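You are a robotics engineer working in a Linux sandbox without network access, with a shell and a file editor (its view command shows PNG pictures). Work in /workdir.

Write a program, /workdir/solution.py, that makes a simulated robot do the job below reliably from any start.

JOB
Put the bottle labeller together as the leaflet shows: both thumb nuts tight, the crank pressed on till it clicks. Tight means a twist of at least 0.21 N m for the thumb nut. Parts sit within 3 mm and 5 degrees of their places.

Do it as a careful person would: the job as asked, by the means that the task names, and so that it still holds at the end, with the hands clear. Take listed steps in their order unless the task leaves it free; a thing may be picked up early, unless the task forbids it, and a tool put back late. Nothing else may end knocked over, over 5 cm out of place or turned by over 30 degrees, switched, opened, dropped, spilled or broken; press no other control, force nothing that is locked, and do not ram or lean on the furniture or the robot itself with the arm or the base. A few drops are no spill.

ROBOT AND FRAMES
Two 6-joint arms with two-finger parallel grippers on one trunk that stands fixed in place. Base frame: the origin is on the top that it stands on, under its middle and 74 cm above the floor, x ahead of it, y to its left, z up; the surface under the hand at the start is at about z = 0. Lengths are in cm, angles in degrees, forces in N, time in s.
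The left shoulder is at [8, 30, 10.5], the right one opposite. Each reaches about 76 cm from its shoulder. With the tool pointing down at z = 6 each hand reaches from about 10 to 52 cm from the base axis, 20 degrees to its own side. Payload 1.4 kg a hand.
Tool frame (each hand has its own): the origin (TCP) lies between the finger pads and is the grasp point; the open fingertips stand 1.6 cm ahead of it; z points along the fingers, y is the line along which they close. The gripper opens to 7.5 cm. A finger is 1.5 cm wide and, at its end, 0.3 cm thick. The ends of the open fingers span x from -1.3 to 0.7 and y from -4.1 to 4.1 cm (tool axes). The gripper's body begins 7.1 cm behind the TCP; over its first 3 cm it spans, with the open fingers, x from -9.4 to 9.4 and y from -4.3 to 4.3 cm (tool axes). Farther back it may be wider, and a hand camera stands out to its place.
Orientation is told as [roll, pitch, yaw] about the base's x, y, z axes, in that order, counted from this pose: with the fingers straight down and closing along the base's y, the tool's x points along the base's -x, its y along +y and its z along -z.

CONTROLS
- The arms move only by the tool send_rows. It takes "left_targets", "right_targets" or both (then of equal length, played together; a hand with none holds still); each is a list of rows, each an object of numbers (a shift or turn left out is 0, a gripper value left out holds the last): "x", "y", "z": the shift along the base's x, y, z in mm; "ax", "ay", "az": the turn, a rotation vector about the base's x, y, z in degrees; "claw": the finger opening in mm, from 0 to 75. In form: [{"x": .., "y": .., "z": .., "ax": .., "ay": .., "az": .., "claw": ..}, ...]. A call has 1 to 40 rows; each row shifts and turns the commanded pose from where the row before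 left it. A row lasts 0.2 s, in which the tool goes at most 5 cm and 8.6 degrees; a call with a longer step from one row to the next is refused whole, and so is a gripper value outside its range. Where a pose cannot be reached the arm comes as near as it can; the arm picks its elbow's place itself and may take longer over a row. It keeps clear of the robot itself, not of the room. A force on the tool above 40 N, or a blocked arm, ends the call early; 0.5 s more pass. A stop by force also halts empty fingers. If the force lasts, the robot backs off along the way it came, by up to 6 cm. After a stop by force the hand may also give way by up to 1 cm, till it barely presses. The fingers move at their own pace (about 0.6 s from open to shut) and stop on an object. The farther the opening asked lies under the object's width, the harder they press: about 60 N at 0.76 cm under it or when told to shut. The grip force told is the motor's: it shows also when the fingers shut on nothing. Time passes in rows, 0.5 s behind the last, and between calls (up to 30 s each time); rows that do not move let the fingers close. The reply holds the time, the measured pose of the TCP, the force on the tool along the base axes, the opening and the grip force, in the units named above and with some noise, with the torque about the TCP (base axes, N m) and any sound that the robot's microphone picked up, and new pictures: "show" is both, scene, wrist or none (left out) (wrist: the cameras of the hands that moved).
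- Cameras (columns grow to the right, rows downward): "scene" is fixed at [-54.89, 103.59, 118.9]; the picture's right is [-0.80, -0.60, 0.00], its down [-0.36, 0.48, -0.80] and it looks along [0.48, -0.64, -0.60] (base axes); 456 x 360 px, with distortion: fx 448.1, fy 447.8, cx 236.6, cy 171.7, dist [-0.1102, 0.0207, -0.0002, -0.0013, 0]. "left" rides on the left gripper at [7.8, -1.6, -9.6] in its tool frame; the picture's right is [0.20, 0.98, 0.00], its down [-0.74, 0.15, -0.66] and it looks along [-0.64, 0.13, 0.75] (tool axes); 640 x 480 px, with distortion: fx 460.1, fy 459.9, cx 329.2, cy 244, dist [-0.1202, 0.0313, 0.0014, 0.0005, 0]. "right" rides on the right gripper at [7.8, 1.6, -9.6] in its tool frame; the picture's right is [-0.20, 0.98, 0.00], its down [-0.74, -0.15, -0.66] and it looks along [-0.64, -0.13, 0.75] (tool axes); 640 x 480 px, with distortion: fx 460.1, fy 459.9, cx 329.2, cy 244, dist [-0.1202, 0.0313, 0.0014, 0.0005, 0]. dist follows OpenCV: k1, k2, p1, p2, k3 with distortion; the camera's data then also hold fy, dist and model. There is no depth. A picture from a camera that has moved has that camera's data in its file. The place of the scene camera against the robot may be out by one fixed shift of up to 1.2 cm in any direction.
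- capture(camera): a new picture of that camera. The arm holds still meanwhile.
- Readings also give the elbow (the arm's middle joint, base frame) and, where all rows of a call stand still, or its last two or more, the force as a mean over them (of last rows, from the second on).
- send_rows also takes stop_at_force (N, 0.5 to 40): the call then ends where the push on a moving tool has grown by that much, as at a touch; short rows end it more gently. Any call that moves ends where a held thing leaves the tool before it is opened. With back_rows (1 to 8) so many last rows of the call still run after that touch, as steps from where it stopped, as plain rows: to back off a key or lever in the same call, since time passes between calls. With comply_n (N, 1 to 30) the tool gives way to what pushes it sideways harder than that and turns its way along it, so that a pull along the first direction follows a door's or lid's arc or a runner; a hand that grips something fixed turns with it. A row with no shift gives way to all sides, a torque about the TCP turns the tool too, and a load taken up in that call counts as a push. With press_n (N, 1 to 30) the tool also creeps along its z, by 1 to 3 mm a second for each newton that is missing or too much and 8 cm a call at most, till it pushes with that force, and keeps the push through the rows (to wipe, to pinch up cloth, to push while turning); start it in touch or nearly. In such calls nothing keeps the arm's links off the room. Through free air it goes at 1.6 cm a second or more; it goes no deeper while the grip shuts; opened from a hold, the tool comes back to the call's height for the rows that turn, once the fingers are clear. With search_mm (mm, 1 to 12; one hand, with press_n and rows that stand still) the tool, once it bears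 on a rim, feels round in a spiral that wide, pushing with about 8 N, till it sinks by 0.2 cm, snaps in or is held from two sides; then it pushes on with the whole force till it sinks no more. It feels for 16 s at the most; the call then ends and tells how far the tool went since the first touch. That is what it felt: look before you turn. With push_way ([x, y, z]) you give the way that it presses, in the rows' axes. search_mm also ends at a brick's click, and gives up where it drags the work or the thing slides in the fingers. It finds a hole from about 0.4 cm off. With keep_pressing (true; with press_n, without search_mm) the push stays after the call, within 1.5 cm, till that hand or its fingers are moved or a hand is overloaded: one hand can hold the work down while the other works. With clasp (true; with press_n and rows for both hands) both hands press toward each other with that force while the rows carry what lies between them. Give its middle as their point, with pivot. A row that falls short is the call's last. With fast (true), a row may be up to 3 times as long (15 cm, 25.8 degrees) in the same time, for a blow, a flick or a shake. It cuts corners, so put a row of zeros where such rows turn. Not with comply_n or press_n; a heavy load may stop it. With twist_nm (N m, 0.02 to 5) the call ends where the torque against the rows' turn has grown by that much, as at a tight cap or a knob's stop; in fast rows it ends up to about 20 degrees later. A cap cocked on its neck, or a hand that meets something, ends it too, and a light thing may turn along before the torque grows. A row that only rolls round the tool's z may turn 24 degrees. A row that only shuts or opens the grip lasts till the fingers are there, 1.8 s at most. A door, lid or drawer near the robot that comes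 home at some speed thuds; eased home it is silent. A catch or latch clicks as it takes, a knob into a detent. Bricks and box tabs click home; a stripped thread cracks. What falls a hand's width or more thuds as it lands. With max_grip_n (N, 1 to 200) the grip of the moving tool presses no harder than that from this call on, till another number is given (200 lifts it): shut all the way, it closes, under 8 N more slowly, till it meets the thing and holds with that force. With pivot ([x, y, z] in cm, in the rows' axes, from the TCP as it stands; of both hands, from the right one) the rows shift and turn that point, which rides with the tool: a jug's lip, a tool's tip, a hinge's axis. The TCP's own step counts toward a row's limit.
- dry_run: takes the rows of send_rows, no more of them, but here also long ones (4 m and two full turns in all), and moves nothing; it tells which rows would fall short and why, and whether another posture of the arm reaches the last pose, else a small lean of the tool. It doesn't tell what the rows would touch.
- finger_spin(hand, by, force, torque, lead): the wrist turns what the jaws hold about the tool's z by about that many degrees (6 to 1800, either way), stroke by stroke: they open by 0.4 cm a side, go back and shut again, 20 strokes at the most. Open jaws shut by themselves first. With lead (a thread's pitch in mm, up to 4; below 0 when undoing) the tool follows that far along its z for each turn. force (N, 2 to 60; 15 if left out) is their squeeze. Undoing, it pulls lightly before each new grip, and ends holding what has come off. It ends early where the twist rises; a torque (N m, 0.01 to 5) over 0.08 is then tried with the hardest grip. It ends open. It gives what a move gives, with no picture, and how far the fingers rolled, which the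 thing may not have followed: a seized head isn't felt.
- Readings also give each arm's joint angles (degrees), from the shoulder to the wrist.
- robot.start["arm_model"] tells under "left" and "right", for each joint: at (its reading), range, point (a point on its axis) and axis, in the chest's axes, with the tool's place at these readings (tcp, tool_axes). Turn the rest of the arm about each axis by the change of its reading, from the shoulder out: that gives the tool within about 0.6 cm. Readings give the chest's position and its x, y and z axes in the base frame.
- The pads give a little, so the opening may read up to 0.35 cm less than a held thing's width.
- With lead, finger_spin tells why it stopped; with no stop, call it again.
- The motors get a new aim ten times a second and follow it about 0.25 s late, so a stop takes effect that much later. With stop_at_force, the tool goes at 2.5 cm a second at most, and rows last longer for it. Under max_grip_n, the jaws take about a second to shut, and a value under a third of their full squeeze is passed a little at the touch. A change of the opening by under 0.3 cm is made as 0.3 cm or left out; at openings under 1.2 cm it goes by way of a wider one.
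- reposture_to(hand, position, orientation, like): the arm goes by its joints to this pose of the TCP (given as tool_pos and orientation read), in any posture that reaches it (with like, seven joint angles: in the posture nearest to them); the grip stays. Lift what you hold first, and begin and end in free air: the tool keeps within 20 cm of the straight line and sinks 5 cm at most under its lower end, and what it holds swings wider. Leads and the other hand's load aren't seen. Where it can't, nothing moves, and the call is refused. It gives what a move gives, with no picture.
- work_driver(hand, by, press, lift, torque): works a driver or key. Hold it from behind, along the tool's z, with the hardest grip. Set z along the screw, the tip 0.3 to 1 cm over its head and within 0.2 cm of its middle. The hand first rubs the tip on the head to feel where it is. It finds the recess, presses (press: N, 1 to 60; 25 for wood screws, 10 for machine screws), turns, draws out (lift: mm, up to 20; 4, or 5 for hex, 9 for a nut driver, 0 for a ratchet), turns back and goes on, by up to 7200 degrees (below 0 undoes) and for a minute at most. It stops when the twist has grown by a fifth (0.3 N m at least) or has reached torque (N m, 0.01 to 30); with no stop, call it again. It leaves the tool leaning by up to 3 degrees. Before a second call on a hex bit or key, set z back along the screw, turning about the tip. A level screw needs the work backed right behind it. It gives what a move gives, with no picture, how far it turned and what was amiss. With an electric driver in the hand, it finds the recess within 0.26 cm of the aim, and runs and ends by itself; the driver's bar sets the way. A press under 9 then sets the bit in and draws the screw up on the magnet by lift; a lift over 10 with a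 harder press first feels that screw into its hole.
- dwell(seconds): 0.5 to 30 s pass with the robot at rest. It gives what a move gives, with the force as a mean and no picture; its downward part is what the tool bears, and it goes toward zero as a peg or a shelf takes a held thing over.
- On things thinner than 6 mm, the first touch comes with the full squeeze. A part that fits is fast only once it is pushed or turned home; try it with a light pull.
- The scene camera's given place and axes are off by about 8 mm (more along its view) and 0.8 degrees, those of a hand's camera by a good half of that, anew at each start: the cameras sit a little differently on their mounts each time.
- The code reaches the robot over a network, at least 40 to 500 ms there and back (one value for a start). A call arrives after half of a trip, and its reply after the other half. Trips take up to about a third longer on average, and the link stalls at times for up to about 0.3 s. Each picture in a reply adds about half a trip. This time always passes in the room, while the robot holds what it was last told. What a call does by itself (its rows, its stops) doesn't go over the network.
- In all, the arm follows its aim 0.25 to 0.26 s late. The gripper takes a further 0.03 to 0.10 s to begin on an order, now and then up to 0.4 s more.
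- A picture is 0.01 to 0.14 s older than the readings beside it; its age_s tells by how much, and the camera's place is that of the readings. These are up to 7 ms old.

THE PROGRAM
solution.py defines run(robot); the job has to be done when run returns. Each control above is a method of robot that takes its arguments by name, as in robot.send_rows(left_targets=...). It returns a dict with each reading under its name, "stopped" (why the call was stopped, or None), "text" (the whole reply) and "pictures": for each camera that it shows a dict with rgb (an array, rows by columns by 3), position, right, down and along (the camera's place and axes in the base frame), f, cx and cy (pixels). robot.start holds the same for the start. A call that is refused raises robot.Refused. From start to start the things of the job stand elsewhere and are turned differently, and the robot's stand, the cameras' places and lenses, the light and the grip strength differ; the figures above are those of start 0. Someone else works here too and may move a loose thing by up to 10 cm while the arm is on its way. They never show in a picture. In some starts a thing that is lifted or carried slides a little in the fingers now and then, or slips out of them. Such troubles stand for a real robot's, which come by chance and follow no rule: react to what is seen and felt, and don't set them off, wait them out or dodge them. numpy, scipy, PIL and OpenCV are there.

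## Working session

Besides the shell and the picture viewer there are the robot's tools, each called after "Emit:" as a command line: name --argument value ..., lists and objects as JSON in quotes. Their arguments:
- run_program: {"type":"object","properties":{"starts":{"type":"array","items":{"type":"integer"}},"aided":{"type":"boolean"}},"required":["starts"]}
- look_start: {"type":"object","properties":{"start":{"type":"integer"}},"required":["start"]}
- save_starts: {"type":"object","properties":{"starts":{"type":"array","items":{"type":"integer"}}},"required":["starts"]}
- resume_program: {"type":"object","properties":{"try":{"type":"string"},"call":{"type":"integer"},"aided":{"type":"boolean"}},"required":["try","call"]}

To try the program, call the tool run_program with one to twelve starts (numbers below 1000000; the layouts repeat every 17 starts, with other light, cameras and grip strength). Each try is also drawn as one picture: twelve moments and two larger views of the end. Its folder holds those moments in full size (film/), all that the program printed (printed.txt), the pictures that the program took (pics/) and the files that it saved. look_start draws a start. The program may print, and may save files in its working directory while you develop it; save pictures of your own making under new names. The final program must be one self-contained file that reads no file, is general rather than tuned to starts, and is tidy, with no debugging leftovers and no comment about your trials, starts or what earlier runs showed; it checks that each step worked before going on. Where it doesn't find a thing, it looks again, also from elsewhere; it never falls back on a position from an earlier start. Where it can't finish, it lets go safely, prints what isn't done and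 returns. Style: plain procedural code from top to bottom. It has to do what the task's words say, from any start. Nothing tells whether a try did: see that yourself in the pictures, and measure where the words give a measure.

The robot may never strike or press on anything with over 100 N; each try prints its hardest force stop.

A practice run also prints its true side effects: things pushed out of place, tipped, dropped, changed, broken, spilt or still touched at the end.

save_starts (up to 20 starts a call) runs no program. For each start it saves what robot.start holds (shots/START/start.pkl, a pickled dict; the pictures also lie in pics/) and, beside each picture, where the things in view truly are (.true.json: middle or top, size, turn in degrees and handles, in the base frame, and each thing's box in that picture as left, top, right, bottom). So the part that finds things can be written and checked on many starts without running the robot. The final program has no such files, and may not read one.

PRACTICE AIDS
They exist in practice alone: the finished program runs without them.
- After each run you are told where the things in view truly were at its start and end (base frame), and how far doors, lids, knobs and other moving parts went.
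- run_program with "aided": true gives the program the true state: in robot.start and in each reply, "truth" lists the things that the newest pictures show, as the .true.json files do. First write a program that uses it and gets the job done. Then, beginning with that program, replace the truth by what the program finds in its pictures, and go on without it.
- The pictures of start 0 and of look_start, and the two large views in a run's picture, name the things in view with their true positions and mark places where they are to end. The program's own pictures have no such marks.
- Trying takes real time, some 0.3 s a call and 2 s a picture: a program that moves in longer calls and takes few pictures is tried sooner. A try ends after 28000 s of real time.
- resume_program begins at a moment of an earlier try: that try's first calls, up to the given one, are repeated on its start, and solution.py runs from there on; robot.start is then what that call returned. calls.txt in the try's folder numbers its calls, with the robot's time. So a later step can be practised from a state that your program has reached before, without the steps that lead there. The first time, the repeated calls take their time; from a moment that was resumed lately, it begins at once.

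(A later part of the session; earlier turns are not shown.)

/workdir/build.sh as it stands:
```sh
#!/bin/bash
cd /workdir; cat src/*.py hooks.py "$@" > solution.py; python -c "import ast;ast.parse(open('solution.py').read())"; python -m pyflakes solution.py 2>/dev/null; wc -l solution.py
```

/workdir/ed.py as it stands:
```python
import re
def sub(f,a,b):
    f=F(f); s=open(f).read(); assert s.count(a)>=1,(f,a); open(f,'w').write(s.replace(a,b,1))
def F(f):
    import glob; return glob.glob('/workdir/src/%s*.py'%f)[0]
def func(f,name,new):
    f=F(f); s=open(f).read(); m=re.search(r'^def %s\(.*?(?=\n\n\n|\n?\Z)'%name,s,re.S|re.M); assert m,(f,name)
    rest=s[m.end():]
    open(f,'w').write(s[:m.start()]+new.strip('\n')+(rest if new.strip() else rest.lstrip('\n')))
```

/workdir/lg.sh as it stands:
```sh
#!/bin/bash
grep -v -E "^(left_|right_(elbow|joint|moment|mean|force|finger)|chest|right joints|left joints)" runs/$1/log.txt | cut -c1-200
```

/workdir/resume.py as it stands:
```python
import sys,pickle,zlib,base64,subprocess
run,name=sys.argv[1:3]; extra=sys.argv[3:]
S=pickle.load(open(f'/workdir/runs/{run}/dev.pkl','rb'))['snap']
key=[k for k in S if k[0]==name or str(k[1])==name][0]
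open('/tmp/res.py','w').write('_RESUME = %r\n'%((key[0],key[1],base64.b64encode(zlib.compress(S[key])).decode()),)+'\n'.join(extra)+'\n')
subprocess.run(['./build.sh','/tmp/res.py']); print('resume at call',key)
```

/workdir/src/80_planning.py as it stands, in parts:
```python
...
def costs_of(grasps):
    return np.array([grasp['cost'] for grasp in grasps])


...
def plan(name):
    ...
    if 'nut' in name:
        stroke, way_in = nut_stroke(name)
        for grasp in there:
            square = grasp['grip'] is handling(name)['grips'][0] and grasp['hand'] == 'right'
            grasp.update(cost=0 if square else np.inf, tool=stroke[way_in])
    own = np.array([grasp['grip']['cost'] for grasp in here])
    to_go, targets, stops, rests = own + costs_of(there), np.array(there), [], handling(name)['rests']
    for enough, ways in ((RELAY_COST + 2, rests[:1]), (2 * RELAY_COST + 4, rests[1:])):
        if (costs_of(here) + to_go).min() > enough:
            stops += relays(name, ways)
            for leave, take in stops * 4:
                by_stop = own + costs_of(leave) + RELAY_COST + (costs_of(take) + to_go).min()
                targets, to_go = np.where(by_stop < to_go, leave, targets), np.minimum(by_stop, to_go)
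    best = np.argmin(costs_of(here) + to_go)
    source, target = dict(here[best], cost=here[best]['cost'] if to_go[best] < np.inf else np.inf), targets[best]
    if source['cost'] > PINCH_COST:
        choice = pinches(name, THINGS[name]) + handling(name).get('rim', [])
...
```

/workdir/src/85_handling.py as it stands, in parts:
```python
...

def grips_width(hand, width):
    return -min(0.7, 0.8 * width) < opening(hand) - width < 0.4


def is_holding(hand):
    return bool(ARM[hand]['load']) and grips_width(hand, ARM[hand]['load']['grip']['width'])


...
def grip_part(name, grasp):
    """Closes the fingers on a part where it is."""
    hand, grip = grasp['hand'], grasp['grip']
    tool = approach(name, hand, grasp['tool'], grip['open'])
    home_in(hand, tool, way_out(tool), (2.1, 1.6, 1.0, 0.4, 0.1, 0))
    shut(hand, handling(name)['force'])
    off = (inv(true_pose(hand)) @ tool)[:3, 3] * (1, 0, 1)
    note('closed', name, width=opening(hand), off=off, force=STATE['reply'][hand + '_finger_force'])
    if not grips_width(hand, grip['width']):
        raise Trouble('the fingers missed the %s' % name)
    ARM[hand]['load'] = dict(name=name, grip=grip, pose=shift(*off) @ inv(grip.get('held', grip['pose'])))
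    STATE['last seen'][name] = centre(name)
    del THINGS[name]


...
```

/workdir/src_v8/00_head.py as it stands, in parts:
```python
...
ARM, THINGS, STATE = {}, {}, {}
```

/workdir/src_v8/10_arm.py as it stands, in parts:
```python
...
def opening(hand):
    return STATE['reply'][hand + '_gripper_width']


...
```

```bash
cd /workdir && python - <<'E'
from ed import *
sub('80',"        if (costs_of(here) + to_go).min() > enough:","        if (costs_of(here) + to_go).min() > enough and costs_of(here).min() < np.inf:")
E
for r in 021_start613 021_start615 021_start618; do ./lg.sh $r | grep " mount reel" | head -5 | tr '\n' ';'; echo; done; python resume.py 021_start615 145 '_COUNT=1' 2>&1 | tail -2
```

```text
  57    136 mount reel plate real=300.21;  83    212 mount reel plate real=328.39; 149    369 mount reel plate real=414.08; 215    551 mount reel plate real=509.87; 281    735 mount reel plate real=620.31;
  57    150 mount reel plate real=328.96; 104    296 mount reel plate real=389.43; 145    394 mount reel plate real=429.98; 171    477 mount reel plate real=464.10; 195    541 mount reel plate real=487.38;
  57    158 mount reel plate real=300.98;  83    236 mount reel plate real=331.37; 213    500 mount reel cover real=461.95; 240    563 mount reel cover real=484.95; 279    666 mount reel cover real=532.07;
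2140 solution.py
resume at call ('reel plate', 145)
```

```bash
cd /workdir && python resume.py 021_start615 104 '_COUNT=1' 2>&1 | tail -1; sed -n '103,106p' runs/021_start615/calls.txt | cut -c1-150
```

```text
resume at call ('reel plate', 104)
103 294.5 s send_rows
104 296.1 s send_rows
105 297.6 s send_rows
106 300.6 s send_rows
```

Emit:
resume_program --try "021_start615" --call 104

```text
start 615: the program ran to its end; ended at 584 s after 123 calls; force stops 0; side effects: none; picture: runs/022_start615/film.png
truly, at the start (base frame, cm): reel plate middle [41.7, 27.8, 1.9], turned -16.0 degrees; label reel middle [24.7, 18.4, 3.1], turned -169.0 degrees; reel cover middle [43.3, 6.1, 1.9], turned 90.0 degrees; guide roller middle [34.1, -28.9, 2.5], turned 111.0 degrees; guide roller middle [46.2, -54.9, 3.3], turned 179.0 degrees; press roller middle [37.9, -54.8, 3.3], turned -126.0 degrees; bridge bar middle [25.5, -42.0, 2.0], turned -90.0 degrees; peel plate middle [42.0, -53.0, 3.6], turned -90.0 degrees; winding spool middle [49.0, -38.2, 3.2], turned 39.0 degrees; thumb nut middle [27.8, 3.0, 1.5], turned -72.0 degrees; thumb nut middle [22.7, 4.4, 1.5], turned 86.0 degrees; crank middle [32.3, -40.1, 1.8], turned -179.0 degrees; parts board middle [34.5, -44.0, 1.1], turned -90.0 degrees; parts board middle [34.0, 14.2, 0.4], turned -87.0 degrees; leaflet middle [59.6, -4.7, 13.3], turned -91.0 degrees; labeller deck middle [34.5, -15.0, 4.8], turned -90.0 degrees
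truly, at the end (base frame, cm): reel plate middle [36.4, -7.8, 2.7], turned 166.0 degrees; label reel middle [24.7, 18.5, 3.1], turned -169.0 degrees; reel cover middle [43.3, 6.2, 1.9], turned 90.0 degrees; guide roller middle [34.1, -28.9, 2.5], turned 111.0 degrees; guide roller middle [46.2, -54.9, 3.3], turned 179.0 degrees; press roller middle [37.9, -54.8, 3.3], turned -126.0 degrees; bridge bar middle [25.5, -42.0, 2.0], turned -90.0 degrees; peel plate middle [42.0, -53.0, 3.6], turned -90.0 degrees; winding spool middle [49.0, -38.2, 3.2], turned 39.0 degrees; thumb nut middle [27.5, 3.3, 1.5], turned -72.0 degrees; crank middle [32.3, -40.1, 1.8], turned -179.0 degrees; parts board middle [34.5, -44.0, 1.1], turned -90.0 degrees; labeller deck middle [34.5, -15.0, 4.8], turned -90.0 degrees; parts board middle [34.0, 14.2, 0.4], turned -87.0 degrees
the left hand was stopped
left []
real 136 s, cpu 24 s, 169 MB, 227 calls, 28 pics
```

```bash
cd /workdir && ./lg.sh 022_start615 | cut -c1-210 | grep -v " over "
```

```text
 104    296 mount reel plate real=0.00
 121    340 search reel plate score=0.77 at=[33.71 -0.49 2.20]
 127    363 follow deck share=0.59 count=553 moved=[-0.3 1.1 0.3 0.0 0.0 0.1]
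 127    363 follow left board share=0.62 count=156 moved=[0.0 0.7 -0.1 0.0 0.0 -0.2]
 127    363 locate reel plate score=0.72 moved=[-2.4 1.7 0.5 -0.6 0.3 5.5] pic7
 127    363 check reel plate beside=7.89 over=-1.58 lean=179.78
 127    363 plan reel plate hand=left final=False pinch=True costs=[3.73 3.73 -5.80] tilts=[62.02 62.02] at=[33.47 -0.30 1.15]
 132    375 approach reel plate score=0.80 moved=[-1.0 -1.7 0.4 0.3 -0.4 -0.0] pic10
 139    385 closed reel plate width=0.73 off=[-0.02 0.00 0.20] force=38.40
 143    401 load reel plate share=0.81 moved=[-1.2 -0.1 0.1 -0.0 0.0 -0.0] pic11
 143    401 room reel plate margin=14.69 gap=1.65
 147 ! {'stopped': 'stopped in row 1 (left hand): the held thing left the tool; the commanded pose is now the measured one', 'stopped in row 1 (left hand)': 'the held thing left the tool; the commande
 147    406 trouble  text=the left hand was stopped | stopped in row 1 (left hand): the held thing left the tool; the commanded pose is now the measured one
 151    412 mount reel plate real=59.04
 167    447 search reel plate score=0.75 at=[17.60 -17.03 -0.11]
 175    484 follow deck share=0.60 count=661 moved=[-1.0 -0.9 0.3 -0.0 0.0 0.1]
 175    484 locate reel plate score=0.67 moved=[-0.3 0.7 0.5 -0.3 0.4 -0.0] pic19
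 175    484 check reel plate beside=20.78 over=-1.72 lean=0.00
 175    484 plan reel plate hand=right final=True pinch=False costs=[0.70 1.17 0.00] tilts=[0.26 0.26] at=[17.57 -16.96 1.04]
 180    497 approach reel plate score=0.74 moved=[1.4 0.6 0.8 -0.1 0.2 0.0] pic22
 187    507 closed reel plate width=3.59 off=[-0.10 -0.00 -0.10] force=35.00
 192    520 load reel plate share=0.67 moved=[-0.0 -0.1 -0.2 0.2 -0.1 0.0] pic23
 192    520 room reel plate margin=10.07 gap=0.61
 192    520 deck deck share=0.51 count=124 moved=[1.4 -1.9 -1.9 -0.0 -0.0 0.1] pic23
 195    523 load reel plate share=0.68 moved=[0.0 0.0 0.0 0.0 0.0 0.0] pic24
 195    523 room reel plate margin=9.63 gap=0.42
 195    523 deck deck share=0.51 count=124 moved=[1.7 -1.7 -2.0 0.0 -0.0 0.1] pic24
 201    530 lower  height=7.74 sag=-0.01 miss=[-0.5 -0.2 -77.4 0.1 0.0 -0.1] force=[0.60 0.80 -0.50]
 202    531 lower  height=7.51 sag=0.06 miss=[-0.8 -0.5 -75.1 -0.0 0.1 -0.1] force=[1.10 1.40 0.30]
 203    532 lower  height=7.02 sag=0.17 miss=[-1.5 -1.0 -70.2 -0.1 0.3 -0.1] force=[1.20 0.60 0.10]
 204    534 lower  height=6.31 sag=0.06 miss=[-0.7 -0.3 -63.1 -0.1 0.2 -0.1] force=[0.50 1.10 -0.10]
 205    535 lower  height=5.90 sag=0.25 miss=[-1.0 -0.5 -59.0 -0.1 0.3 -0.1] force=[0.40 0.00 -0.70]
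 206    536 lower  height=5.36 sag=0.30 miss=[-0.9 -0.9 -53.6 -0.3 0.4 -0.1] force=[-0.10 -0.60 0.20]
 207    538 lower  height=4.84 sag=0.38 miss=[-1.6 -0.8 -48.4 -0.4 0.5 -0.1] force=[0.80 0.20 0.00]
 208    539 lower  height=4.36 sag=0.51 miss=[-1.5 -1.0 -43.6 -0.4 0.6 -0.1] force=[-0.30 -0.70 0.70]
 209    540 lower  height=3.69 sag=0.44 miss=[-1.6 -1.4 -36.9 -0.4 0.5 -0.1] force=[0.30 -0.70 -0.70]
 210    542 lower  height=3.09 sag=0.44 miss=[-1.4 -1.0 -30.9 -0.4 0.6 -0.1] force=[-0.10 0.30 -0.60]
 211    543 lower  height=2.44 sag=0.39 miss=[-1.5 -1.5 -24.4 -0.4 0.6 -0.1] force=[0.70 0.00 0.00]
 212    544 lower  height=1.85 sag=0.40 miss=[-1.3 -1.5 -18.5 -0.4 0.6 -0.1] force=[-0.90 -0.60 -0.20]
 213    546 lower  height=1.25 sag=0.40 miss=[-1.6 -1.4 -12.5 -0.5 0.5 -0.1] force=[0.20 1.60 0.40]
 214    547 lower  height=0.65 sag=0.39 miss=[-1.5 -1.3 -6.5 -0.5 0.5 -0.1] force=[-0.60 1.10 -0.50]
 215    549 lower  height=0.24 sag=0.58 miss=[-1.7 -1.5 -2.4 -0.4 0.4 -0.1] force=[-0.20 1.10 3.90]
 226    576 follow deck share=0.56 count=834 moved=[2.7 -1.1 0.8 0.0 0.0 -0.2]
 226    576 follow left board share=0.71 count=222 moved=[-0.6 -0.6 0.3 0.0 0.0 -0.1]
 226    576 pinned reel plate free=0.68 score=0.67 off=[0.13 0.03 0.00]
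 226    576 locate reel plate score=0.67 moved=[-2.9 0.2 -0.4 -0.6 0.5 -0.0] pic25
 226    576 check reel plate beside=0.03 over=0.01 lean=0.18
```

View /workdir/runs/022_start615/film.png

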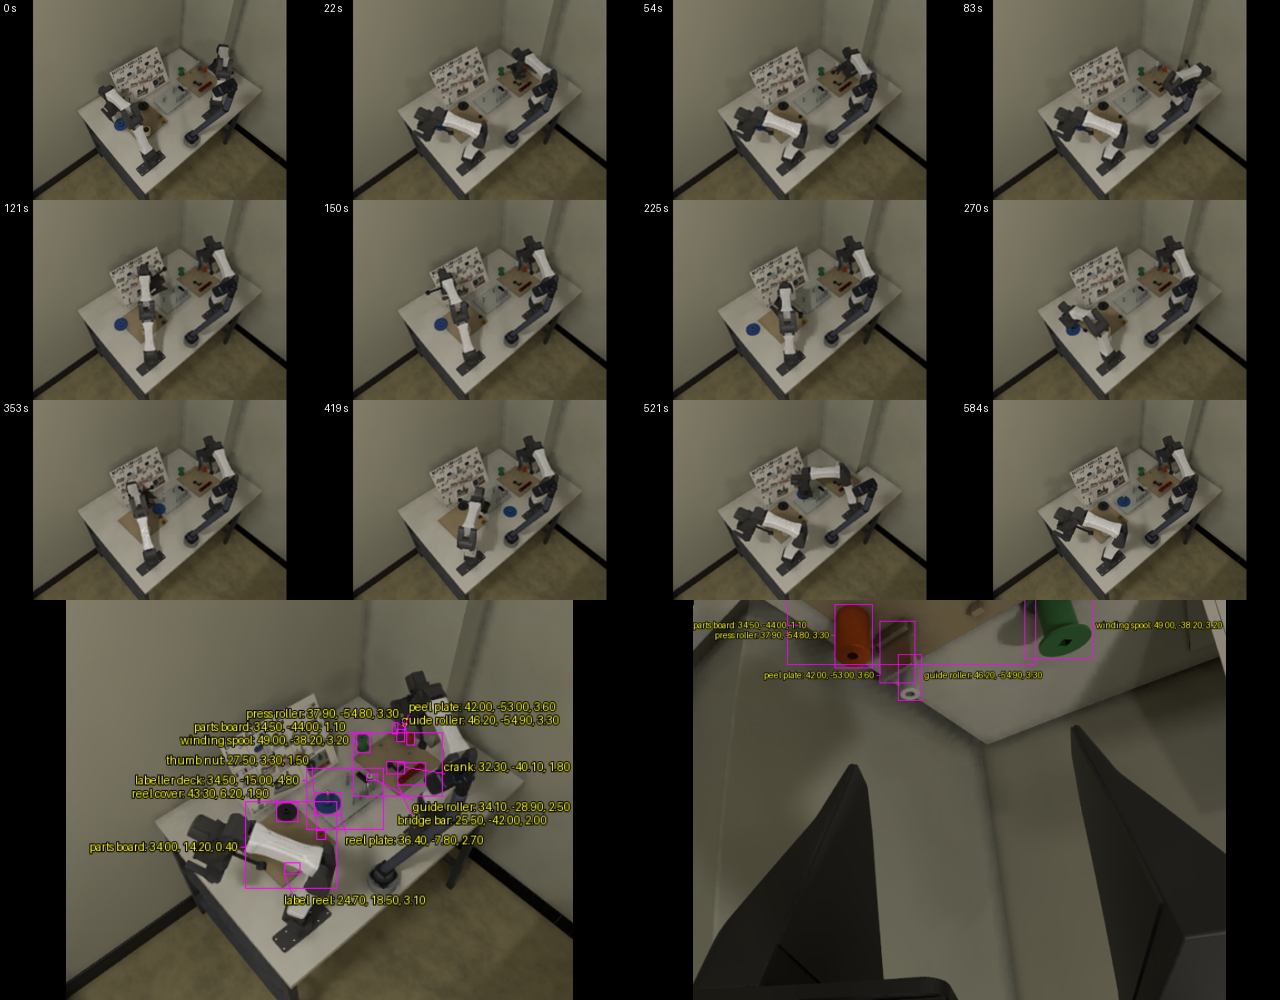

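```bash
cd /workdir && python - <<'E'
from ed import *
func('85','grips_width','''def grips_width(hand, grip):
    return -min(0.7, 0.8 * grip['width']) < opening(hand) - grip['width'] < (0.9 if 'held' in grip else 0.4)
''')
sub('85',"grips_width(hand, ARM[hand]['load']['grip']['width'])","grips_width(hand, ARM[hand]['load']['grip'])")
sub('85',"grips_width(hand, grip['width'])","grips_width(hand, grip)")
sub('85',"grips_width(hand, grip['width'])","grips_width(hand, grip)")
E
grep -n "grips_width" src/*.py; python resume.py 021_start618 240 '_COUNT=1' 2>&1 | tail -1
```

```text
src/85_handling.py:14:def grips_width(hand, grip):
src/85_handling.py:19:    return bool(ARM[hand]['load']) and grips_width(hand, ARM[hand]['load']['grip'])
src/85_handling.py:59:    if not grips_width(hand, grip):
src/85_handling.py:310:        if not grips_width(hand, grip):
resume at call ('reel cover', 240)
```

Emit:
resume_program --try "021_start618" --call 240

```text
start 618: the program ran to its end; ended at 814 s after 99 calls; force stops 0; side effects: none; picture: runs/023_start618/film.png
truly, at the start (base frame, cm): reel plate middle [42.3, 19.9, 1.9], turned 75.0 degrees; label reel middle [20.9, 25.9, 3.1], turned 166.0 degrees; reel cover middle [39.4, 7.8, 1.9], turned -93.0 degrees; guide roller middle [26.7, -41.8, 3.3], turned -168.0 degrees; guide roller middle [48.4, -39.9, 2.5], turned 166.0 degrees; press roller middle [32.7, -38.3, 3.3], turned 4.0 degrees; bridge bar middle [23.2, -44.3, 2.0], turned -82.0 degrees; peel plate middle [41.1, -52.8, 3.6], turned -82.0 degrees; winding spool middle [41.2, -36.7, 3.5], turned -99.0 degrees; thumb nut middle [20.7, 5.4, 1.5], turned -60.0 degrees; thumb nut middle [30.3, 6.1, 1.5], turned 90.0 degrees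; crank middle [35.6, -52.0, 1.8], turned 65.0 degrees; parts board middle [33.0, 15.2, 0.4], turned -93.0 degrees; parts board middle [32.4, -45.0, 1.1], turned -82.0 degrees
truly, at the end (base frame, cm): reel plate middle [36.3, -7.9, 2.7], turned 83.0 degrees; label reel middle [36.3, -7.9, 4.3], turned -169.0 degrees; reel cover middle [36.3, -7.9, 7.0], turned 133.0 degrees; guide roller middle [26.7, -41.8, 3.3], turned -168.0 degrees; guide roller middle [48.4, -39.9, 2.5], turned 166.0 degrees; press roller middle [32.7, -38.3, 3.3], turned 4.0 degrees; bridge bar middle [23.2, -44.3, 2.0], turned -82.0 degrees; peel plate middle [41.1, -52.8, 3.6], turned -82.0 degrees; winding spool middle [41.2, -36.7, 3.5], turned -99.0 degrees; thumb nut middle [20.7, 5.4, 1.5], turned -60.0 degrees; thumb nut middle [30.3, 6.1, 1.5], turned 90.0 degrees; crank middle [35.6, -52.0, 1.8], turned 65.0 degrees; parts board middle [32.4, -45.0, 1.1], turned -82.0 degrees; labeller deck middle [34.5, -15.0, 4.8], turned -90.0 degrees; parts board middle [33.0, 15.2, 0.4], turned -93.0 degrees; leaflet middle [58.2, -11.9, 13.3], turned -90.0 degrees
left []
real 119 s, cpu 19 s, 167 MB, 339 calls, 21 pics
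```

```bash
cd /workdir && ./lg.sh 023_start618 | cut -c1-170 | grep -v -E " (over|follow|deck) " | head -24; python resume.py 021_start613 83 '_COUNT=1' 2>&1 | tail -1
```

```text
 240    563 mount reel cover real=0.00
 255    607 search reel cover score=0.74 at=[37.52 3.03 2.90]
 261    638 locate reel cover score=0.68 moved=[-0.3 1.6 -0.1 0.4 0.2 0.0] pic7
 261    638 check reel cover beside=10.90 over=-5.28 lean=179.69
 261    638 plan reel cover hand=left final=False pinch=True costs=[3.11 3.11 -5.80] tilts=[61.80 61.80] at=[37.50 3.19 1.78]
 266    652 approach reel cover score=0.67 moved=[-0.0 -1.2 1.2 -0.3 -0.4 -0.0] pic10
 273    662 closed reel cover width=0.35 off=[0.27 0.00 -0.18] force=34.30
 277    679 load reel cover share=0.66 moved=[-1.4 -0.6 -0.1 -0.2 -0.0 0.1] pic11
 277    679 room reel cover margin=14.59 gap=0.73
 281    685 lower  height=0.26 sag=0.00 miss=[-1.4 -0.6 -2.6 0.2 0.3 -0.2] force=[-0.40 -0.70 0.70]
 282    686 lower  height=0.10 sag=0.13 miss=[-2.0 0.1 -1.0 0.4 0.4 -0.2] force=[-0.20 -0.30 0.30]
 283    688 lower  height=0.05 sag=0.35 miss=[-1.9 2.0 -0.5 0.9 0.7 -0.1] force=[-0.30 0.20 0.40]
 284    689 lower  height=0.02 sag=0.60 miss=[-2.9 2.5 -0.2 1.3 0.9 -0.1] force=[0.80 -0.10 0.60]
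 285    691 lower  height=-0.07 sag=0.77 miss=[-3.2 4.0 0.7 1.9 1.3 -0.1] force=[0.00 -0.40 1.70]
 286    692 lower  height=-0.10 sag=1.01 miss=[-3.9 4.8 1.0 2.4 1.5 -0.1] force=[0.20 -0.50 1.70]
 297    729 locate reel cover score=0.75 moved=[-3.5 4.0 -7.1 -19.7 -1.1 14.1] pic12
 297    729 check reel cover beside=18.66 over=-5.92 lean=0.00
 297    729 plan reel cover hand=right final=True pinch=False costs=[0.37 0.55 1.45] tilts=[12.00 12.00] at=[19.01 -15.03 1.17]
 302    743 approach reel cover score=0.63 moved=[1.2 1.5 0.4 -0.4 -0.5 -0.0] pic15
 309    754 closed reel cover width=2.45 off=[0.01 0.00 0.00] force=36.30
 314    763 load reel cover share=0.75 moved=[-1.5 0.1 0.8 0.1 -0.4 -0.0] pic16
 314    763 room reel cover margin=22.36 gap=0.64
 317    766 load reel cover share=0.77 moved=[-0.0 -0.0 0.1 0.0 -0.0 -0.0] pic17
 317    766 room reel cover margin=22.33 gap=0.59
resume at call ('reel plate', 83)
```

Emit:
resume_program --try "021_start613" --call 83

```text
start 613: the program ran to its end; ended at 370 s after 76 calls; force stops 0; side effects: none; picture: runs/024_start613/film.png
truly, at the start (base frame, cm): reel plate middle [39.8, 24.0, 1.9], turned -81.0 degrees; label reel middle [25.0, 23.7, 3.1], turned -122.0 degrees; reel cover middle [42.5, 11.1, 1.9], turned -81.0 degrees; guide roller middle [18.3, -53.5, 1.1], turned -80.0 degrees; guide roller middle [36.4, -32.2, 3.3], turned 90.0 degrees; press roller middle [27.1, -54.3, 3.3], turned -102.0 degrees; bridge bar middle [24.8, -44.0, 2.0], turned -84.0 degrees; peel plate middle [42.3, -53.4, 3.6], turned -84.0 degrees; winding spool middle [47.6, -54.2, 3.5], turned -34.0 degrees; thumb nut middle [28.5, 7.6, 1.5], turned -121.0 degrees; thumb nut middle [26.4, 16.1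, 1.5], turned 165.0 degrees; crank middle [38.6, -43.6, 1.8], turned -130.0 degrees; parts board middle [34.7, 16.9, 0.4], turned -81.0 degrees; parts board middle [33.9, -45.1, 1.1], turned -84.0 degrees
truly, at the end (base frame, cm): reel plate middle [36.3, -7.8, 2.7], turned 151.0 degrees; label reel middle [25.0, 23.7, 3.1], turned -122.0 degrees; reel cover middle [42.5, 11.1, 1.9], turned -81.0 degrees; guide roller middle [18.3, -53.5, 1.1], turned -80.0 degrees; guide roller middle [36.4, -32.2, 3.3], turned 90.0 degrees; press roller middle [27.1, -54.3, 3.3], turned -102.0 degrees; bridge bar middle [24.8, -44.0, 2.0], turned -84.0 degrees; peel plate middle [42.3, -53.4, 3.6], turned -84.0 degrees; winding spool middle [47.6, -54.2, 3.5], turned -34.0 degrees; thumb nut middle [28.5, 7.6, 1.5], turned -121.0 degrees; thumb nut middle [26.4, 16.1, 1.5], turned 165.0 degrees; crank middle [38.6, -43.6, 1.8], turned -130.0 degrees; parts board middle [33.9, -45.1, 1.1], turned -84.0 degrees; labeller deck middle [34.5, -15.0, 4.8], turned -90.0 degrees; parts board middle [34.7, 16.9, 0.4], turned -81.0 degrees; leaflet middle [61.9, -15.6, 13.3], turned -89.0 degrees
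left []
real 71 s, cpu 12 s, 167 MB, 159 calls, 16 pics
```

```bash
cd /workdir && ./build.sh
```

```text
2138 solution.py
```

Emit:
run_program --starts '[714,715,716,719,720,722,725,726,727,730]'

```text
start 714: the program ran to its end; ended at 3215 s after 1401 calls; force stops 0; side effects: none; picture: runs/025_start714/film.png
truly, at the start (base frame, cm): reel plate middle [48.3, 25.6, 1.8], turned -165.0 degrees; reel cover middle [45.1, 11.8, 1.9], turned -1.0 degrees; guide roller middle [33.8, -33.8, 3.3], turned -133.0 degrees; guide roller middle [48.4, -41.1, 2.5], turned -111.0 degrees; press roller middle [23.8, -55.2, 3.3], turned -72.0 degrees; bridge bar middle [23.6, -43.7, 2.0], turned -87.0 degrees; peel plate middle [40.6, -53.9, 3.6], turned -87.0 degrees; winding spool middle [35.4, -42.9, 3.5], turned -169.0 degrees; thumb nut middle [20.8, 17.4, 0.8], turned 156.0 degrees; thumb nut middle [38.7, 28.3, 1.2], turned 111.0 degrees; crank middle [45.9, -57.9, 1.5], turned -98.0 degrees; parts board middle [32.7, -45.3, 1.1], turned -87.0 degrees; parts board middle [34.5, 14.9, 0.4], turned -92.0 degrees; labeller deck middle [34.5, -15.0, 4.8], turned -90.0 degrees; leaflet middle [60.9, -6.9, 13.3], turned -89.0 degrees
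truly, at the end (base frame, cm): reel plate middle [36.3, -7.9, 2.7], turned 153.0 degrees; label reel middle [36.3, -7.9, 4.2], turned -168.0 degrees; reel cover middle [36.3, -7.9, 7.0], turned -17.0 degrees; guide roller middle [29.5, -14.6, 4.1], turned -73.0 degrees; guide roller middle [29.5, -18.2, 4.1], turned -21.0 degrees; press roller middle [29.5, -25.4, 4.1], turned 63.0 degrees; bridge bar middle [29.5, -19.9, 7.2], turned -90.0 degrees; peel plate middle [36.4, -26.0, 4.5], turned 0.0 degrees; winding spool middle [38.0, -19.5, 4.3], turned -90.0 degrees; thumb nut middle [36.3, -7.8, 8.8], turned -55.0 degrees; thumb nut middle [29.5, -21.8, 8.3], turned -16.0 degrees; crank middle [39.8, -19.5, 9.3], turned -90.0 degrees; parts board middle [33.2, -45.4, 1.1], turned -88.0 degrees; labeller deck middle [34.5, -15.0, 4.8], turned -90.0 degrees; parts board middle [34.6, 14.9, 0.4], turned -91.0 degrees
The thumb nut 1 is tight at 0.38 N m.
the right hand was stopped on its way
The thumb nut 2 is tight at 0.39 N m.
no place was found to set the crank down
no place was found to set the crank down
no place was found to set the crank down
the fingers missed the crank
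no grasp was found for the crank
The labeller is put together.
real 2094 s, cpu 297 s, 284 MB, 1401 calls, 266 pics

start 715: the program ran to its end; ended at 2084 s after 1060 calls; force stops 0; side effects: none; picture: runs/025_start715/film.png
truly, at the start (base frame, cm): reel plate middle [39.8, 24.0, 1.9], turned -81.0 degrees; label reel middle [25.0, 23.7, 3.1], turned -122.0 degrees; reel cover middle [42.5, 11.1, 1.9], turned -81.0 degrees; guide roller middle [18.3, -53.5, 1.1], turned -80.0 degrees; guide roller middle [36.4, -32.2, 3.3], turned 90.0 degrees; press roller middle [27.1, -54.3, 3.3], turned -102.0 degrees; bridge bar middle [24.8, -44.0, 2.0], turned -84.0 degrees; peel plate middle [42.3, -53.4, 3.6], turned -84.0 degrees; winding spool middle [47.6, -54.2, 3.5], turned -34.0 degrees; thumb nut middle [28.5, 7.6, 1.5], turned -121.0 degrees; crank middle [38.6, -43.6, 1.8], turned -130.0 degrees; parts board middle [34.7, 16.9, 0.4], turned -81.0 degrees; parts board middle [33.9, -45.1, 1.1], turned -84.0 degrees
truly, at the end (base frame, cm): reel plate middle [36.3, -7.9, 2.7], turned -100.0 degrees; label reel middle [36.3, -7.9, 4.2], turned -97.0 degrees; reel cover middle [36.3, -7.9, 7.0], turned -97.0 degrees; guide roller middle [29.6, -14.6, 4.1], turned 108.0 degrees; guide roller middle [29.6, -18.2, 4.1], turned 179.0 degrees; press roller middle [29.5, -25.4, 4.1], turned 166.0 degrees; bridge bar middle [29.5, -20.0, 7.2], turned 90.0 degrees; peel plate middle [36.4, -26.0, 4.5], turned 0.0 degrees; winding spool middle [38.0, -19.5, 4.3], turned 84.0 degrees; thumb nut middle [36.3, -7.8, 8.8], turned -101.0 degrees; thumb nut middle [29.5, -21.8, 8.3], turned 19.0 degrees; crank middle [39.8, -19.5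, 9.3], turned -89.0 degrees; parts board middle [33.9, -45.1, 1.1], turned -84.0 degrees; labeller deck middle [34.5, -15.0, 4.8], turned -90.0 degrees; parts board middle [34.7, 16.9, 0.4], turned -81.0 degrees; leaflet middle [61.9, -15.6, 13.3], turned -89.0 degrees
The thumb nut 1 is tight at 0.37 N m.
the right hand was stopped on its way
The thumb nut 2 is tight at 0.43 N m.
The labeller is put together.
real 1515 s, cpu 170 s, 271 MB, 1060 calls, 181 pics

start 716: the program ran to its end; ended at 2448 s after 1091 calls; force stops 0; side effects: none; picture: runs/025_start716/film.png
truly, at the start (base frame, cm): reel plate middle [46.9, 25.5, 1.9], turned -145.0 degrees; reel cover middle [34.9, 9.1, 1.9], turned -19.0 degrees; guide roller middle [31.9, -34.1, 3.3], turned -47.0 degrees; guide roller middle [25.8, -55.4, 3.3], turned 174.0 degrees; press roller middle [49.8, -45.3, 1.5], turned 88.0 degrees; bridge bar middle [23.1, -42.5, 2.0], turned -91.0 degrees; peel plate middle [39.4, -53.9, 3.6], turned -91.0 degrees; winding spool middle [33.0, -44.7, 3.5], turned 161.0 degrees; thumb nut middle [36.4, 24.9, 1.5], turned 97.0 degrees; thumb nut middle [26.1, 9.6, 1.5], turned -97.0 degrees; crank middle [33.1, -52.6, 1.8], turned -145.0 degrees; parts board middle [32.1, -44.7, 1.1], turned -91.0 degrees; parts board middle [32.9, 16.7, 0.4], turned -97.0 degrees; labeller deck middle [34.5, -15.0, 4.8], turned -90.0 degrees; leaflet middle [60.8, -10.1, 13.3], turned -90.0 degrees
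truly, at the end (base frame, cm): reel plate middle [36.3, -7.8, 2.7], turned 167.0 degrees; label reel middle [36.3, -7.9, 4.2], turned -86.0 degrees; reel cover middle [36.3, -7.9, 7.0], turned -34.0 degrees; guide roller middle [29.5, -14.6, 4.1], turned 14.0 degrees; guide roller middle [29.5, -18.2, 4.1], turned -6.0 degrees; press roller middle [29.5, -25.4, 4.1], turned -105.0 degrees; bridge bar middle [29.5, -20.0, 7.2], turned 91.0 degrees; peel plate middle [36.5, -26.0, 4.5], turned 0.0 degrees; winding spool middle [38.0, -19.6, 4.3], turned 180.0 degrees; thumb nut middle [29.5, -21.8, 8.3], turned 68.0 degrees; thumb nut middle [36.3, -7.8, 8.8], turned 26.0 degrees; crank middle [39.8, -19.5, 9.3], turned -90.0 degrees; parts board middle [32.0, -44.7, 1.1], turned -91.0 degrees; labeller deck middle [34.5, -15.0, 4.8], turned -90.0 degrees; parts board middle [32.9, 16.7, 0.4], turned -97.0 degrees
The thumb nut 1 is tight at 0.38 N m.
The thumb nut 2 is tight at 0.38 N m.
The labeller is put together.
real 1683 s, cpu 149 s, 272 MB, 1091 calls, 183 pics

start 719: the program ran to its end; ended at 2485 s after 1049 calls; force stops 0; side effects: none; picture: runs/025_start719/film.png
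truly, at the start (base frame, cm): reel plate middle [42.3, 22.9, 1.8], turned -45.0 degrees; label reel middle [32.3, 0.1, 3.1], turned -177.0 degrees; reel cover middle [20.3, 5.4, 1.5], turned -10.0 degrees; guide roller middle [28.3, -57.4, 3.3], turned -17.0 degrees; guide roller middle [28.1, -62.4, 3.3], turned 47.0 degrees; press roller middle [30.6, -52.5, 3.3], turned 171.0 degrees; bridge bar middle [22.8, -48.9, 2.0], turned -86.0 degrees; winding spool middle [37.4, -41.1, 3.5], turned 86.0 degrees; thumb nut middle [40.0, 1.6, 1.5], turned 119.0 degrees; thumb nut middle [25.5, 22.7, 0.8], turned 0.0 degrees; crank middle [43.1, -51.5, 1.8], turned -9.0 degrees; labeller deck middle [34.5, -20.0, 4.8], turned -90.0 degrees; parts board middle [34.5, 9.0, 0.4], turned -90.0 degrees; parts board middle [31.9, -50.3, 1.1], turned -86.0 degrees; leaflet middle [60.8, -12.5, 13.3], turned -87.0 degrees
truly, at the end (base frame, cm): reel plate middle [36.4, -12.8, 2.7], turned -31.0 degrees; label reel middle [36.3, -12.9, 4.2], turned 167.0 degrees; reel cover middle [36.2, -12.8, 7.0], turned -85.0 degrees; guide roller middle [29.5, -19.6, 4.1], turned 42.0 degrees; guide roller middle [29.5, -23.2, 4.1], turned -103.0 degrees; press roller middle [29.5, -30.3, 4.1], turned 155.0 degrees; bridge bar middle [29.5, -24.9, 7.2], turned 90.0 degrees; peel plate middle [36.5, -31.0, 4.5], turned 0.0 degrees; winding spool middle [38.0, -24.4, 4.3], turned 90.0 degrees; thumb nut middle [36.3, -12.8, 8.8], turned -122.0 degrees; thumb nut middle [29.5, -26.8, 8.3], turned -46.0 degrees; crank middle [39.8, -24.5, 9.3], turned -90.0 degrees; parts board middle [32.3, -50.3, 1.1], turned -86.0 degrees; labeller deck middle [34.5, -20.0, 4.8], turned -90.0 degrees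; parts board middle [34.4, 9.0, 0.4], turned -90.0 degrees; leaflet middle [60.8, -12.5, 13.3], turned -87.0 degrees
The thumb nut 1 is tight at 0.39 N m.
the right hand was stopped on its way
The thumb nut 2 is tight at 0.39 N m.
The labeller is put together.
real 1715 s, cpu 144 s, 272 MB, 1049 calls, 176 pics

start 720: the program ran to its end; ended at 2068 s after 1077 calls; force stops 0; side effects: none; picture: runs/025_start720/film.png
truly, at the start (base frame, cm): reel plate middle [42.3, 19.9, 1.9], turned 75.0 degrees; label reel middle [20.9, 25.9, 3.1], turned 166.0 degrees; reel cover middle [39.4, 7.8, 1.9], turned -93.0 degrees; guide roller middle [26.7, -41.8, 3.3], turned -168.0 degrees; guide roller middle [48.4, -39.9, 2.5], turned 166.0 degrees; press roller middle [32.7, -38.3, 3.3], turned 4.0 degrees; bridge bar middle [23.2, -44.3, 2.0], turned -82.0 degrees; peel plate middle [41.1, -52.8, 3.6], turned -82.0 degrees; winding spool middle [41.2, -36.7, 3.5], turned -99.0 degrees; thumb nut middle [20.7, 5.4, 1.5], turned -60.0 degrees; thumb nut middle [30.3, 6.1, 1.5], turned 90.0 degrees; crank middle [35.6, -52.0, 1.8], turned 65.0 degrees; parts board middle [33.0, 15.2, 0.4], turned -93.0 degrees; parts board middle [32.4, -45.0, 1.1], turned -82.0 degrees
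truly, at the end (base frame, cm): reel plate middle [36.2, -7.8, 2.7], turned 45.0 degrees; label reel middle [36.3, -7.8, 4.2], turned -163.0 degrees; reel cover middle [36.4, -7.8, 7.0], turned -109.0 degrees; guide roller middle [29.5, -18.2, 4.1], turned -61.0 degrees; guide roller middle [29.5, -14.6, 4.1], turned -133.0 degrees; press roller middle [29.5, -25.4, 4.1], turned 94.0 degrees; bridge bar middle [29.4, -19.9, 7.2], turned 90.0 degrees; peel plate middle [36.5, -26.0, 4.5], turned 0.0 degrees; winding spool middle [38.0, -19.5, 4.3], turned -90.0 degrees; thumb nut middle [29.5, -21.8, 8.3], turned 54.0 degrees; thumb nut middle [36.3, -7.8, 8.8], turned 21.0 degrees; crank middle [39.8, -19.5, 9.3], turned -89.0 degrees; parts board middle [32.5, -45.0, 1.1], turned -82.0 degrees; labeller deck middle [34.5, -15.0, 4.8], turned -90.0 degrees; parts board middle [33.0, 15.2, 0.4], turned -93.0 degrees; leaflet middle [58.2, -11.9, 13.3], turned -90.0 degrees
The thumb nut 1 is tight at 0.40 N m.
The thumb nut 2 is tight at 0.41 N m.
The labeller is put together.
real 1488 s, cpu 120 s, 274 MB, 1077 calls, 180 pics

start 722: the program ran to its end; ended at 2071 s after 1101 calls; force stops 0; side effects: none; picture: runs/025_start722/film.png
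truly, at the start (base frame, cm): reel plate middle [36.8, 26.1, 1.9], turned -74.0 degrees; label reel middle [25.6, 26.1, 3.1], turned 156.0 degrees; reel cover middle [42.2, 12.4, 1.9], turned -13.0 degrees; guide roller middle [35.8, -29.2, 2.4], turned 9.0 degrees; press roller middle [16.9, -49.8, 1.5], turned -84.0 degrees; bridge bar middle [25.5, -42.0, 2.0], turned -90.0 degrees; peel plate middle [42.0, -53.0, 3.6], turned -90.0 degrees; winding spool middle [48.6, -49.7, 3.3], turned 180.0 degrees; thumb nut middle [27.0, 17.1, 1.5], turned 99.0 degrees; thumb nut middle [29.3, 12.1, 1.5], turned 127.0 degrees; crank middle [43.3, -40.6, 1.8], turned 133.0 degrees; labeller deck middle [34.5, -15.0, 4.8], turned -90.0 degrees; parts board middle [34.5, 15.2, 0.4], turned -83.0 degrees; parts board middle [34.5, -44.0, 1.1], turned -90.0 degrees; leaflet middle [60.3, -8.6, 13.3], turned -91.0 degrees
truly, at the end (base frame, cm): reel plate middle [36.2, -7.8, 2.7], turned -85.0 degrees; label reel middle [36.2, -7.8, 4.2], turned 66.0 degrees; reel cover middle [36.3, -7.8, 7.0], turned -58.0 degrees; guide roller middle [29.5, -18.2, 4.1], turned 16.0 degrees; guide roller middle [29.5, -14.6, 4.1], turned -50.0 degrees; press roller middle [29.5, -25.4, 4.1], turned 98.0 degrees; bridge bar middle [29.5, -20.0, 7.2], turned 90.0 degrees; peel plate middle [36.5, -26.0, 4.5], turned 0.0 degrees; winding spool middle [38.0, -19.5, 4.3], turned 174.0 degrees; thumb nut middle [29.5, -21.8, 8.3], turned 79.0 degrees; thumb nut middle [36.3, -7.8, 8.8], turned 48.0 degrees; crank middle [39.8, -19.5, 9.3], turned -90.0 degrees; parts board middle [34.5, -44.0, 1.1], turned -90.0 degrees; labeller deck middle [34.5, -15.0, 4.8], turned -90.0 degrees; parts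 board middle [34.5, 15.2, 0.4], turned -83.0 degrees
The thumb nut 1 is tight at 0.40 N m.
the right hand was stopped on its way
The thumb nut 2 is tight at 0.37 N m.
The labeller is put together.
real 1514 s, cpu 131 s, 271 MB, 1101 calls, 180 pics

start 725: the program ran to its end; ended at 2188 s after 1122 calls; force stops 0; side effects: none; picture: runs/025_start725/film.png
truly, at the start (base frame, cm): reel plate middle [22.3, 10.9, 1.9], turned 172.0 degrees; reel cover middle [40.9, -1.3, 1.9], turned -85.0 degrees; guide roller middle [48.2, -55.3, 1.1], turned 96.0 degrees; guide roller middle [31.1, -52.2, 3.3], turned 151.0 degrees; press roller middle [29.0, -58.2, 3.3], turned 37.0 degrees; bridge bar middle [22.5, -46.0, 2.0], turned -88.0 degrees; peel plate middle [39.4, -56.3, 3.6], turned -88.0 degrees; winding spool middle [42.3, -38.1, 3.5], turned -52.0 degrees; thumb nut middle [29.0, -1.2, 1.5], turned 97.0 degrees; crank middle [44.9, -48.8, 1.5], turned 9.0 degrees; parts board middle [31.5, -47.6, 1.1], turned -88.0 degrees; parts board middle [29.6, 8.1, 0.4], turned -90.0 degrees; labeller deck middle [34.5, -20.0, 4.8], turned -90.0 degrees; leaflet middle [58.2, -10.3, 13.3], turned -94.0 degrees
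truly, at the end (base frame, cm): reel plate middle [36.4, -12.8, 2.7], turned 96.0 degrees; label reel middle [36.3, -12.8, 4.2], turned -80.0 degrees; reel cover middle [36.2, -12.8, 7.0], turned -102.0 degrees; guide roller middle [29.5, -19.5, 4.1], turned -90.0 degrees; guide roller middle [29.5, -23.2, 4.1], turned -166.0 degrees; press roller middle [29.5, -30.4, 4.1], turned 171.0 degrees; bridge bar middle [29.5, -24.9, 7.2], turned 90.0 degrees; peel plate middle [36.5, -31.0, 4.5], turned 0.0 degrees; winding spool middle [38.0, -24.5, 4.3], turned -2.0 degrees; thumb nut middle [29.5, -26.8, 8.3], turned 130.0 degrees; thumb nut middle [36.3, -12.8, 8.8], turned 118.0 degrees; crank middle [39.8, -24.5, 9.3], turned -90.0 degrees; parts board middle [31.5, -47.6, 1.1], turned -88.0 degrees; labeller deck middle [34.5, -20.0, 4.8], turned -90.0 degrees; leaflet middle [58.4, -10.3, 13.3], turned -94.0 degrees; parts board middle [29.6, 8.1, 0.4], turned -90.0 degrees
The thumb nut 1 is tight at 0.42 N m.
The thumb nut 2 is tight at 0.45 N m.
the right hand was stopped on its way
the fingers missed the crank
The labeller is put together.
real 1601 s, cpu 160 s, 273 MB, 1122 calls, 185 pics

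start 726: the program ran to its end; ended at 2062 s after 1014 calls; force stops 0; side effects: none; picture: runs/025_start726/film.png
truly, at the start (base frame, cm): reel plate middle [42.5, 24.8, 1.9], turned -82.0 degrees; label reel middle [21.9, 23.1, 2.8], turned 94.0 degrees; reel cover middle [44.1, 11.7, 1.9], turned -160.0 degrees; guide roller middle [32.9, -38.4, 3.3], turned 26.0 degrees; guide roller middle [35.7, -57.8, 2.5], turned -31.0 degrees; press roller middle [30.4, -51.8, 3.3], turned -45.0 degrees; bridge bar middle [26.2, -41.5, 2.0], turned -88.0 degrees; peel plate middle [43.0, -52.0, 3.6], turned -88.0 degrees; winding spool middle [41.3, -32.7, 3.5], turned 18.0 degrees; thumb nut middle [20.7, 7.4, 0.7], turned -153.0 degrees; thumb nut middle [31.8, 6.3, 1.5], turned -93.0 degrees; crank middle [40.7, -42.0, 1.8], turned -139.0 degrees; parts board middle [36.2, 14.8, 0.4], turned -88.0 degrees; parts board middle [35.2, -43.2, 1.1], turned -88.0 degrees; leaflet middle [61.8, -6.6, 13.3], turned -90.0 degrees; labeller deck middle [34.5, -15.0, 4.8], turned -90.0 degrees
truly, at the end (base frame, cm): reel plate middle [36.3, -7.9, 2.7], turned -127.0 degrees; label reel middle [36.3, -7.9, 4.2], turned -1.0 degrees; reel cover middle [36.3, -7.9, 7.0], turned 156.0 degrees; guide roller middle [29.5, -14.5, 4.1], turned 87.0 degrees; guide roller middle [29.6, -18.2, 4.1], turned 149.0 degrees; press roller middle [29.5, -25.4, 4.1], turned 91.0 degrees; bridge bar middle [29.5, -20.0, 7.2], turned 89.0 degrees; peel plate middle [36.5, -26.0, 4.5], turned 1.0 degrees; winding spool middle [38.0, -19.5, 4.3], turned 1.0 degrees; thumb nut middle [29.5, -21.8, 8.3], turned -137.0 degrees; thumb nut middle [36.3, -7.8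, 8.8], turned -103.0 degrees; crank middle [39.8, -19.5, 9.3], turned -90.0 degrees; parts board middle [35.2, -43.2, 1.1], turned -88.0 degrees; labeller deck middle [34.5, -15.0, 4.8], turned -90.0 degrees; parts board middle [36.2, 14.8, 0.4], turned -88.0 degrees
The thumb nut 1 is tight at 0.39 N m.
The thumb nut 2 is tight at 0.38 N m.
The labeller is put together.
real 1481 s, cpu 136 s, 271 MB, 1014 calls, 168 pics

start 727: the program ran to its end; ended at 2621 s after 1233 calls; force stops 0; side effects: none; picture: runs/025_start727/film.png
truly, at the start (base frame, cm): reel plate middle [46.2, 21.6, 1.8], turned 174.0 degrees; label reel middle [33.5, 22.3, 2.9], turned 8.0 degrees; reel cover middle [36.7, -1.1, 1.9], turned 7.0 degrees; guide roller middle [44.5, -54.9, 3.3], turned -143.0 degrees; guide roller middle [21.6, -34.0, 1.1], turned -177.0 degrees; press roller middle [22.7, -59.7, 3.3], turned -74.0 degrees; bridge bar middle [23.5, -48.7, 2.0], turned -86.0 degrees; peel plate middle [40.7, -58.6, 3.6], turned -86.0 degrees; winding spool middle [38.8, -38.4, 3.5], turned 102.0 degrees; thumb nut middle [23.9, 8.5, 1.5], turned 76.0 degrees; thumb nut middle [47.2, 9.3, 1.5], turned -177.0 degrees; crank middle [35.1, -54.8, 1.8], turned -49.0 degrees; parts board middle [32.6, -50.1, 1.1], turned -86.0 degrees; parts board middle [34.7, 8.4, 0.4], turned -91.0 degrees
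truly, at the end (base frame, cm): reel plate middle [36.3, -12.9, 2.7], turned -172.0 degrees; label reel middle [36.4, -12.9, 4.2], turned 26.0 degrees; reel cover middle [36.3, -12.8, 7.0], turned 26.0 degrees; guide roller middle [29.5, -23.2, 4.1], turned -37.0 degrees; guide roller middle [29.5, -19.6, 4.1], turned 46.0 degrees; press roller middle [29.5, -30.4, 4.1], turned 16.0 degrees; bridge bar middle [29.4, -25.1, 7.2], turned 90.0 degrees; peel plate middle [36.5, -31.0, 4.5], turned 0.0 degrees; winding spool middle [38.0, -24.5, 4.3], turned 90.0 degrees; thumb nut middle [29.5, -26.8, 8.3], turned -127.0 degrees; thumb nut middle [36.3, -12.8, 8.8], turned 93.0 degrees; crank middle [39.8, -24.5, 9.3], turned -91.0 degrees; parts board middle [32.5, -50.1, 1.1], turned -87.0 degrees; labeller deck middle [34.5, -20.0, 4.8], turned -90.0 degrees; parts board middle [34.7, 8.4, 0.4], turned -91.0 degrees
the right hand was stopped on its way
The thumb nut 1 is tight at 0.38 N m.
the right hand was stopped on its way
The thumb nut 2 is tight at 0.41 N m.
the right hand was stopped on its way
The labeller is put together.
real 1735 s, cpu 195 s, 273 MB, 1233 calls, 226 pics

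start 730: the program ran to its end; ended at 2231 s after 1035 calls; force stops 0; side effects: none; picture: runs/025_start730/film.png
truly, at the start (base frame, cm): reel plate middle [41.5, 24.0, 1.9], turned -114.0 degrees; label reel middle [26.3, 27.4, 3.1], turned 63.0 degrees; reel cover middle [36.3, 10.2, 1.9], turned 67.0 degrees; guide roller middle [36.6, -36.3, 3.3], turned -115.0 degrees; guide roller middle [29.5, -44.2, 3.3], turned -59.0 degrees; press roller middle [36.2, -53.5, 3.3], turned 118.0 degrees; bridge bar middle [25.3, -43.1, 2.0], turned -90.0 degrees; peel plate middle [41.8, -54.1, 3.6], turned -90.0 degrees; winding spool middle [25.2, -56.1, 3.5], turned -131.0 degrees; thumb nut middle [27.0, 2.4, 1.2], turned 170.0 degrees; thumb nut middle [21.4, 3.6, 1.1], turned -159.0 degrees; crank middle [38.4, -41.7, 1.8], turned -171.0 degrees; parts board middle [35.5, 15.4, 0.4], turned -93.0 degrees; parts board middle [34.3, -45.1, 1.1], turned -90.0 degrees; labeller deck middle [34.5, -15.0, 4.8], turned -90.0 degrees; leaflet middle [60.7, -9.6, 13.3], turned -92.0 degrees
truly, at the end (base frame, cm): reel plate middle [36.3, -7.9, 2.7], turned -134.0 degrees; label reel middle [36.3, -7.9, 4.2], turned -49.0 degrees; reel cover middle [36.3, -7.9, 7.0], turned 25.0 degrees; guide roller middle [29.6, -14.6, 4.1], turned -56.0 degrees; guide roller middle [29.5, -18.2, 4.1], turned 46.0 degrees; press roller middle [29.5, -25.4, 4.1], turned -92.0 degrees; bridge bar middle [29.5, -19.9, 7.2], turned 91.0 degrees; peel plate middle [36.5, -26.0, 4.5], turned 0.0 degrees; winding spool middle [38.0, -19.5, 4.3], turned -6.0 degrees; thumb nut middle [29.5, -21.8, 8.3], turned -86.0 degrees; thumb nut middle [36.3, -7.8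, 8.8], turned -33.0 degrees; crank middle [39.8, -19.5, 9.3], turned -90.0 degrees; parts board middle [34.2, -45.0, 1.1], turned -90.0 degrees; labeller deck middle [34.5, -15.0, 4.8], turned -90.0 degrees; parts board middle [35.5, 15.4, 0.4], turned -93.0 degrees
The thumb nut 1 is tight at 0.43 N m.
The thumb nut 2 is tight at 0.38 N m.
The labeller is put together.
real 1565 s, cpu 136 s, 273 MB, 1035 calls, 175 pics
```

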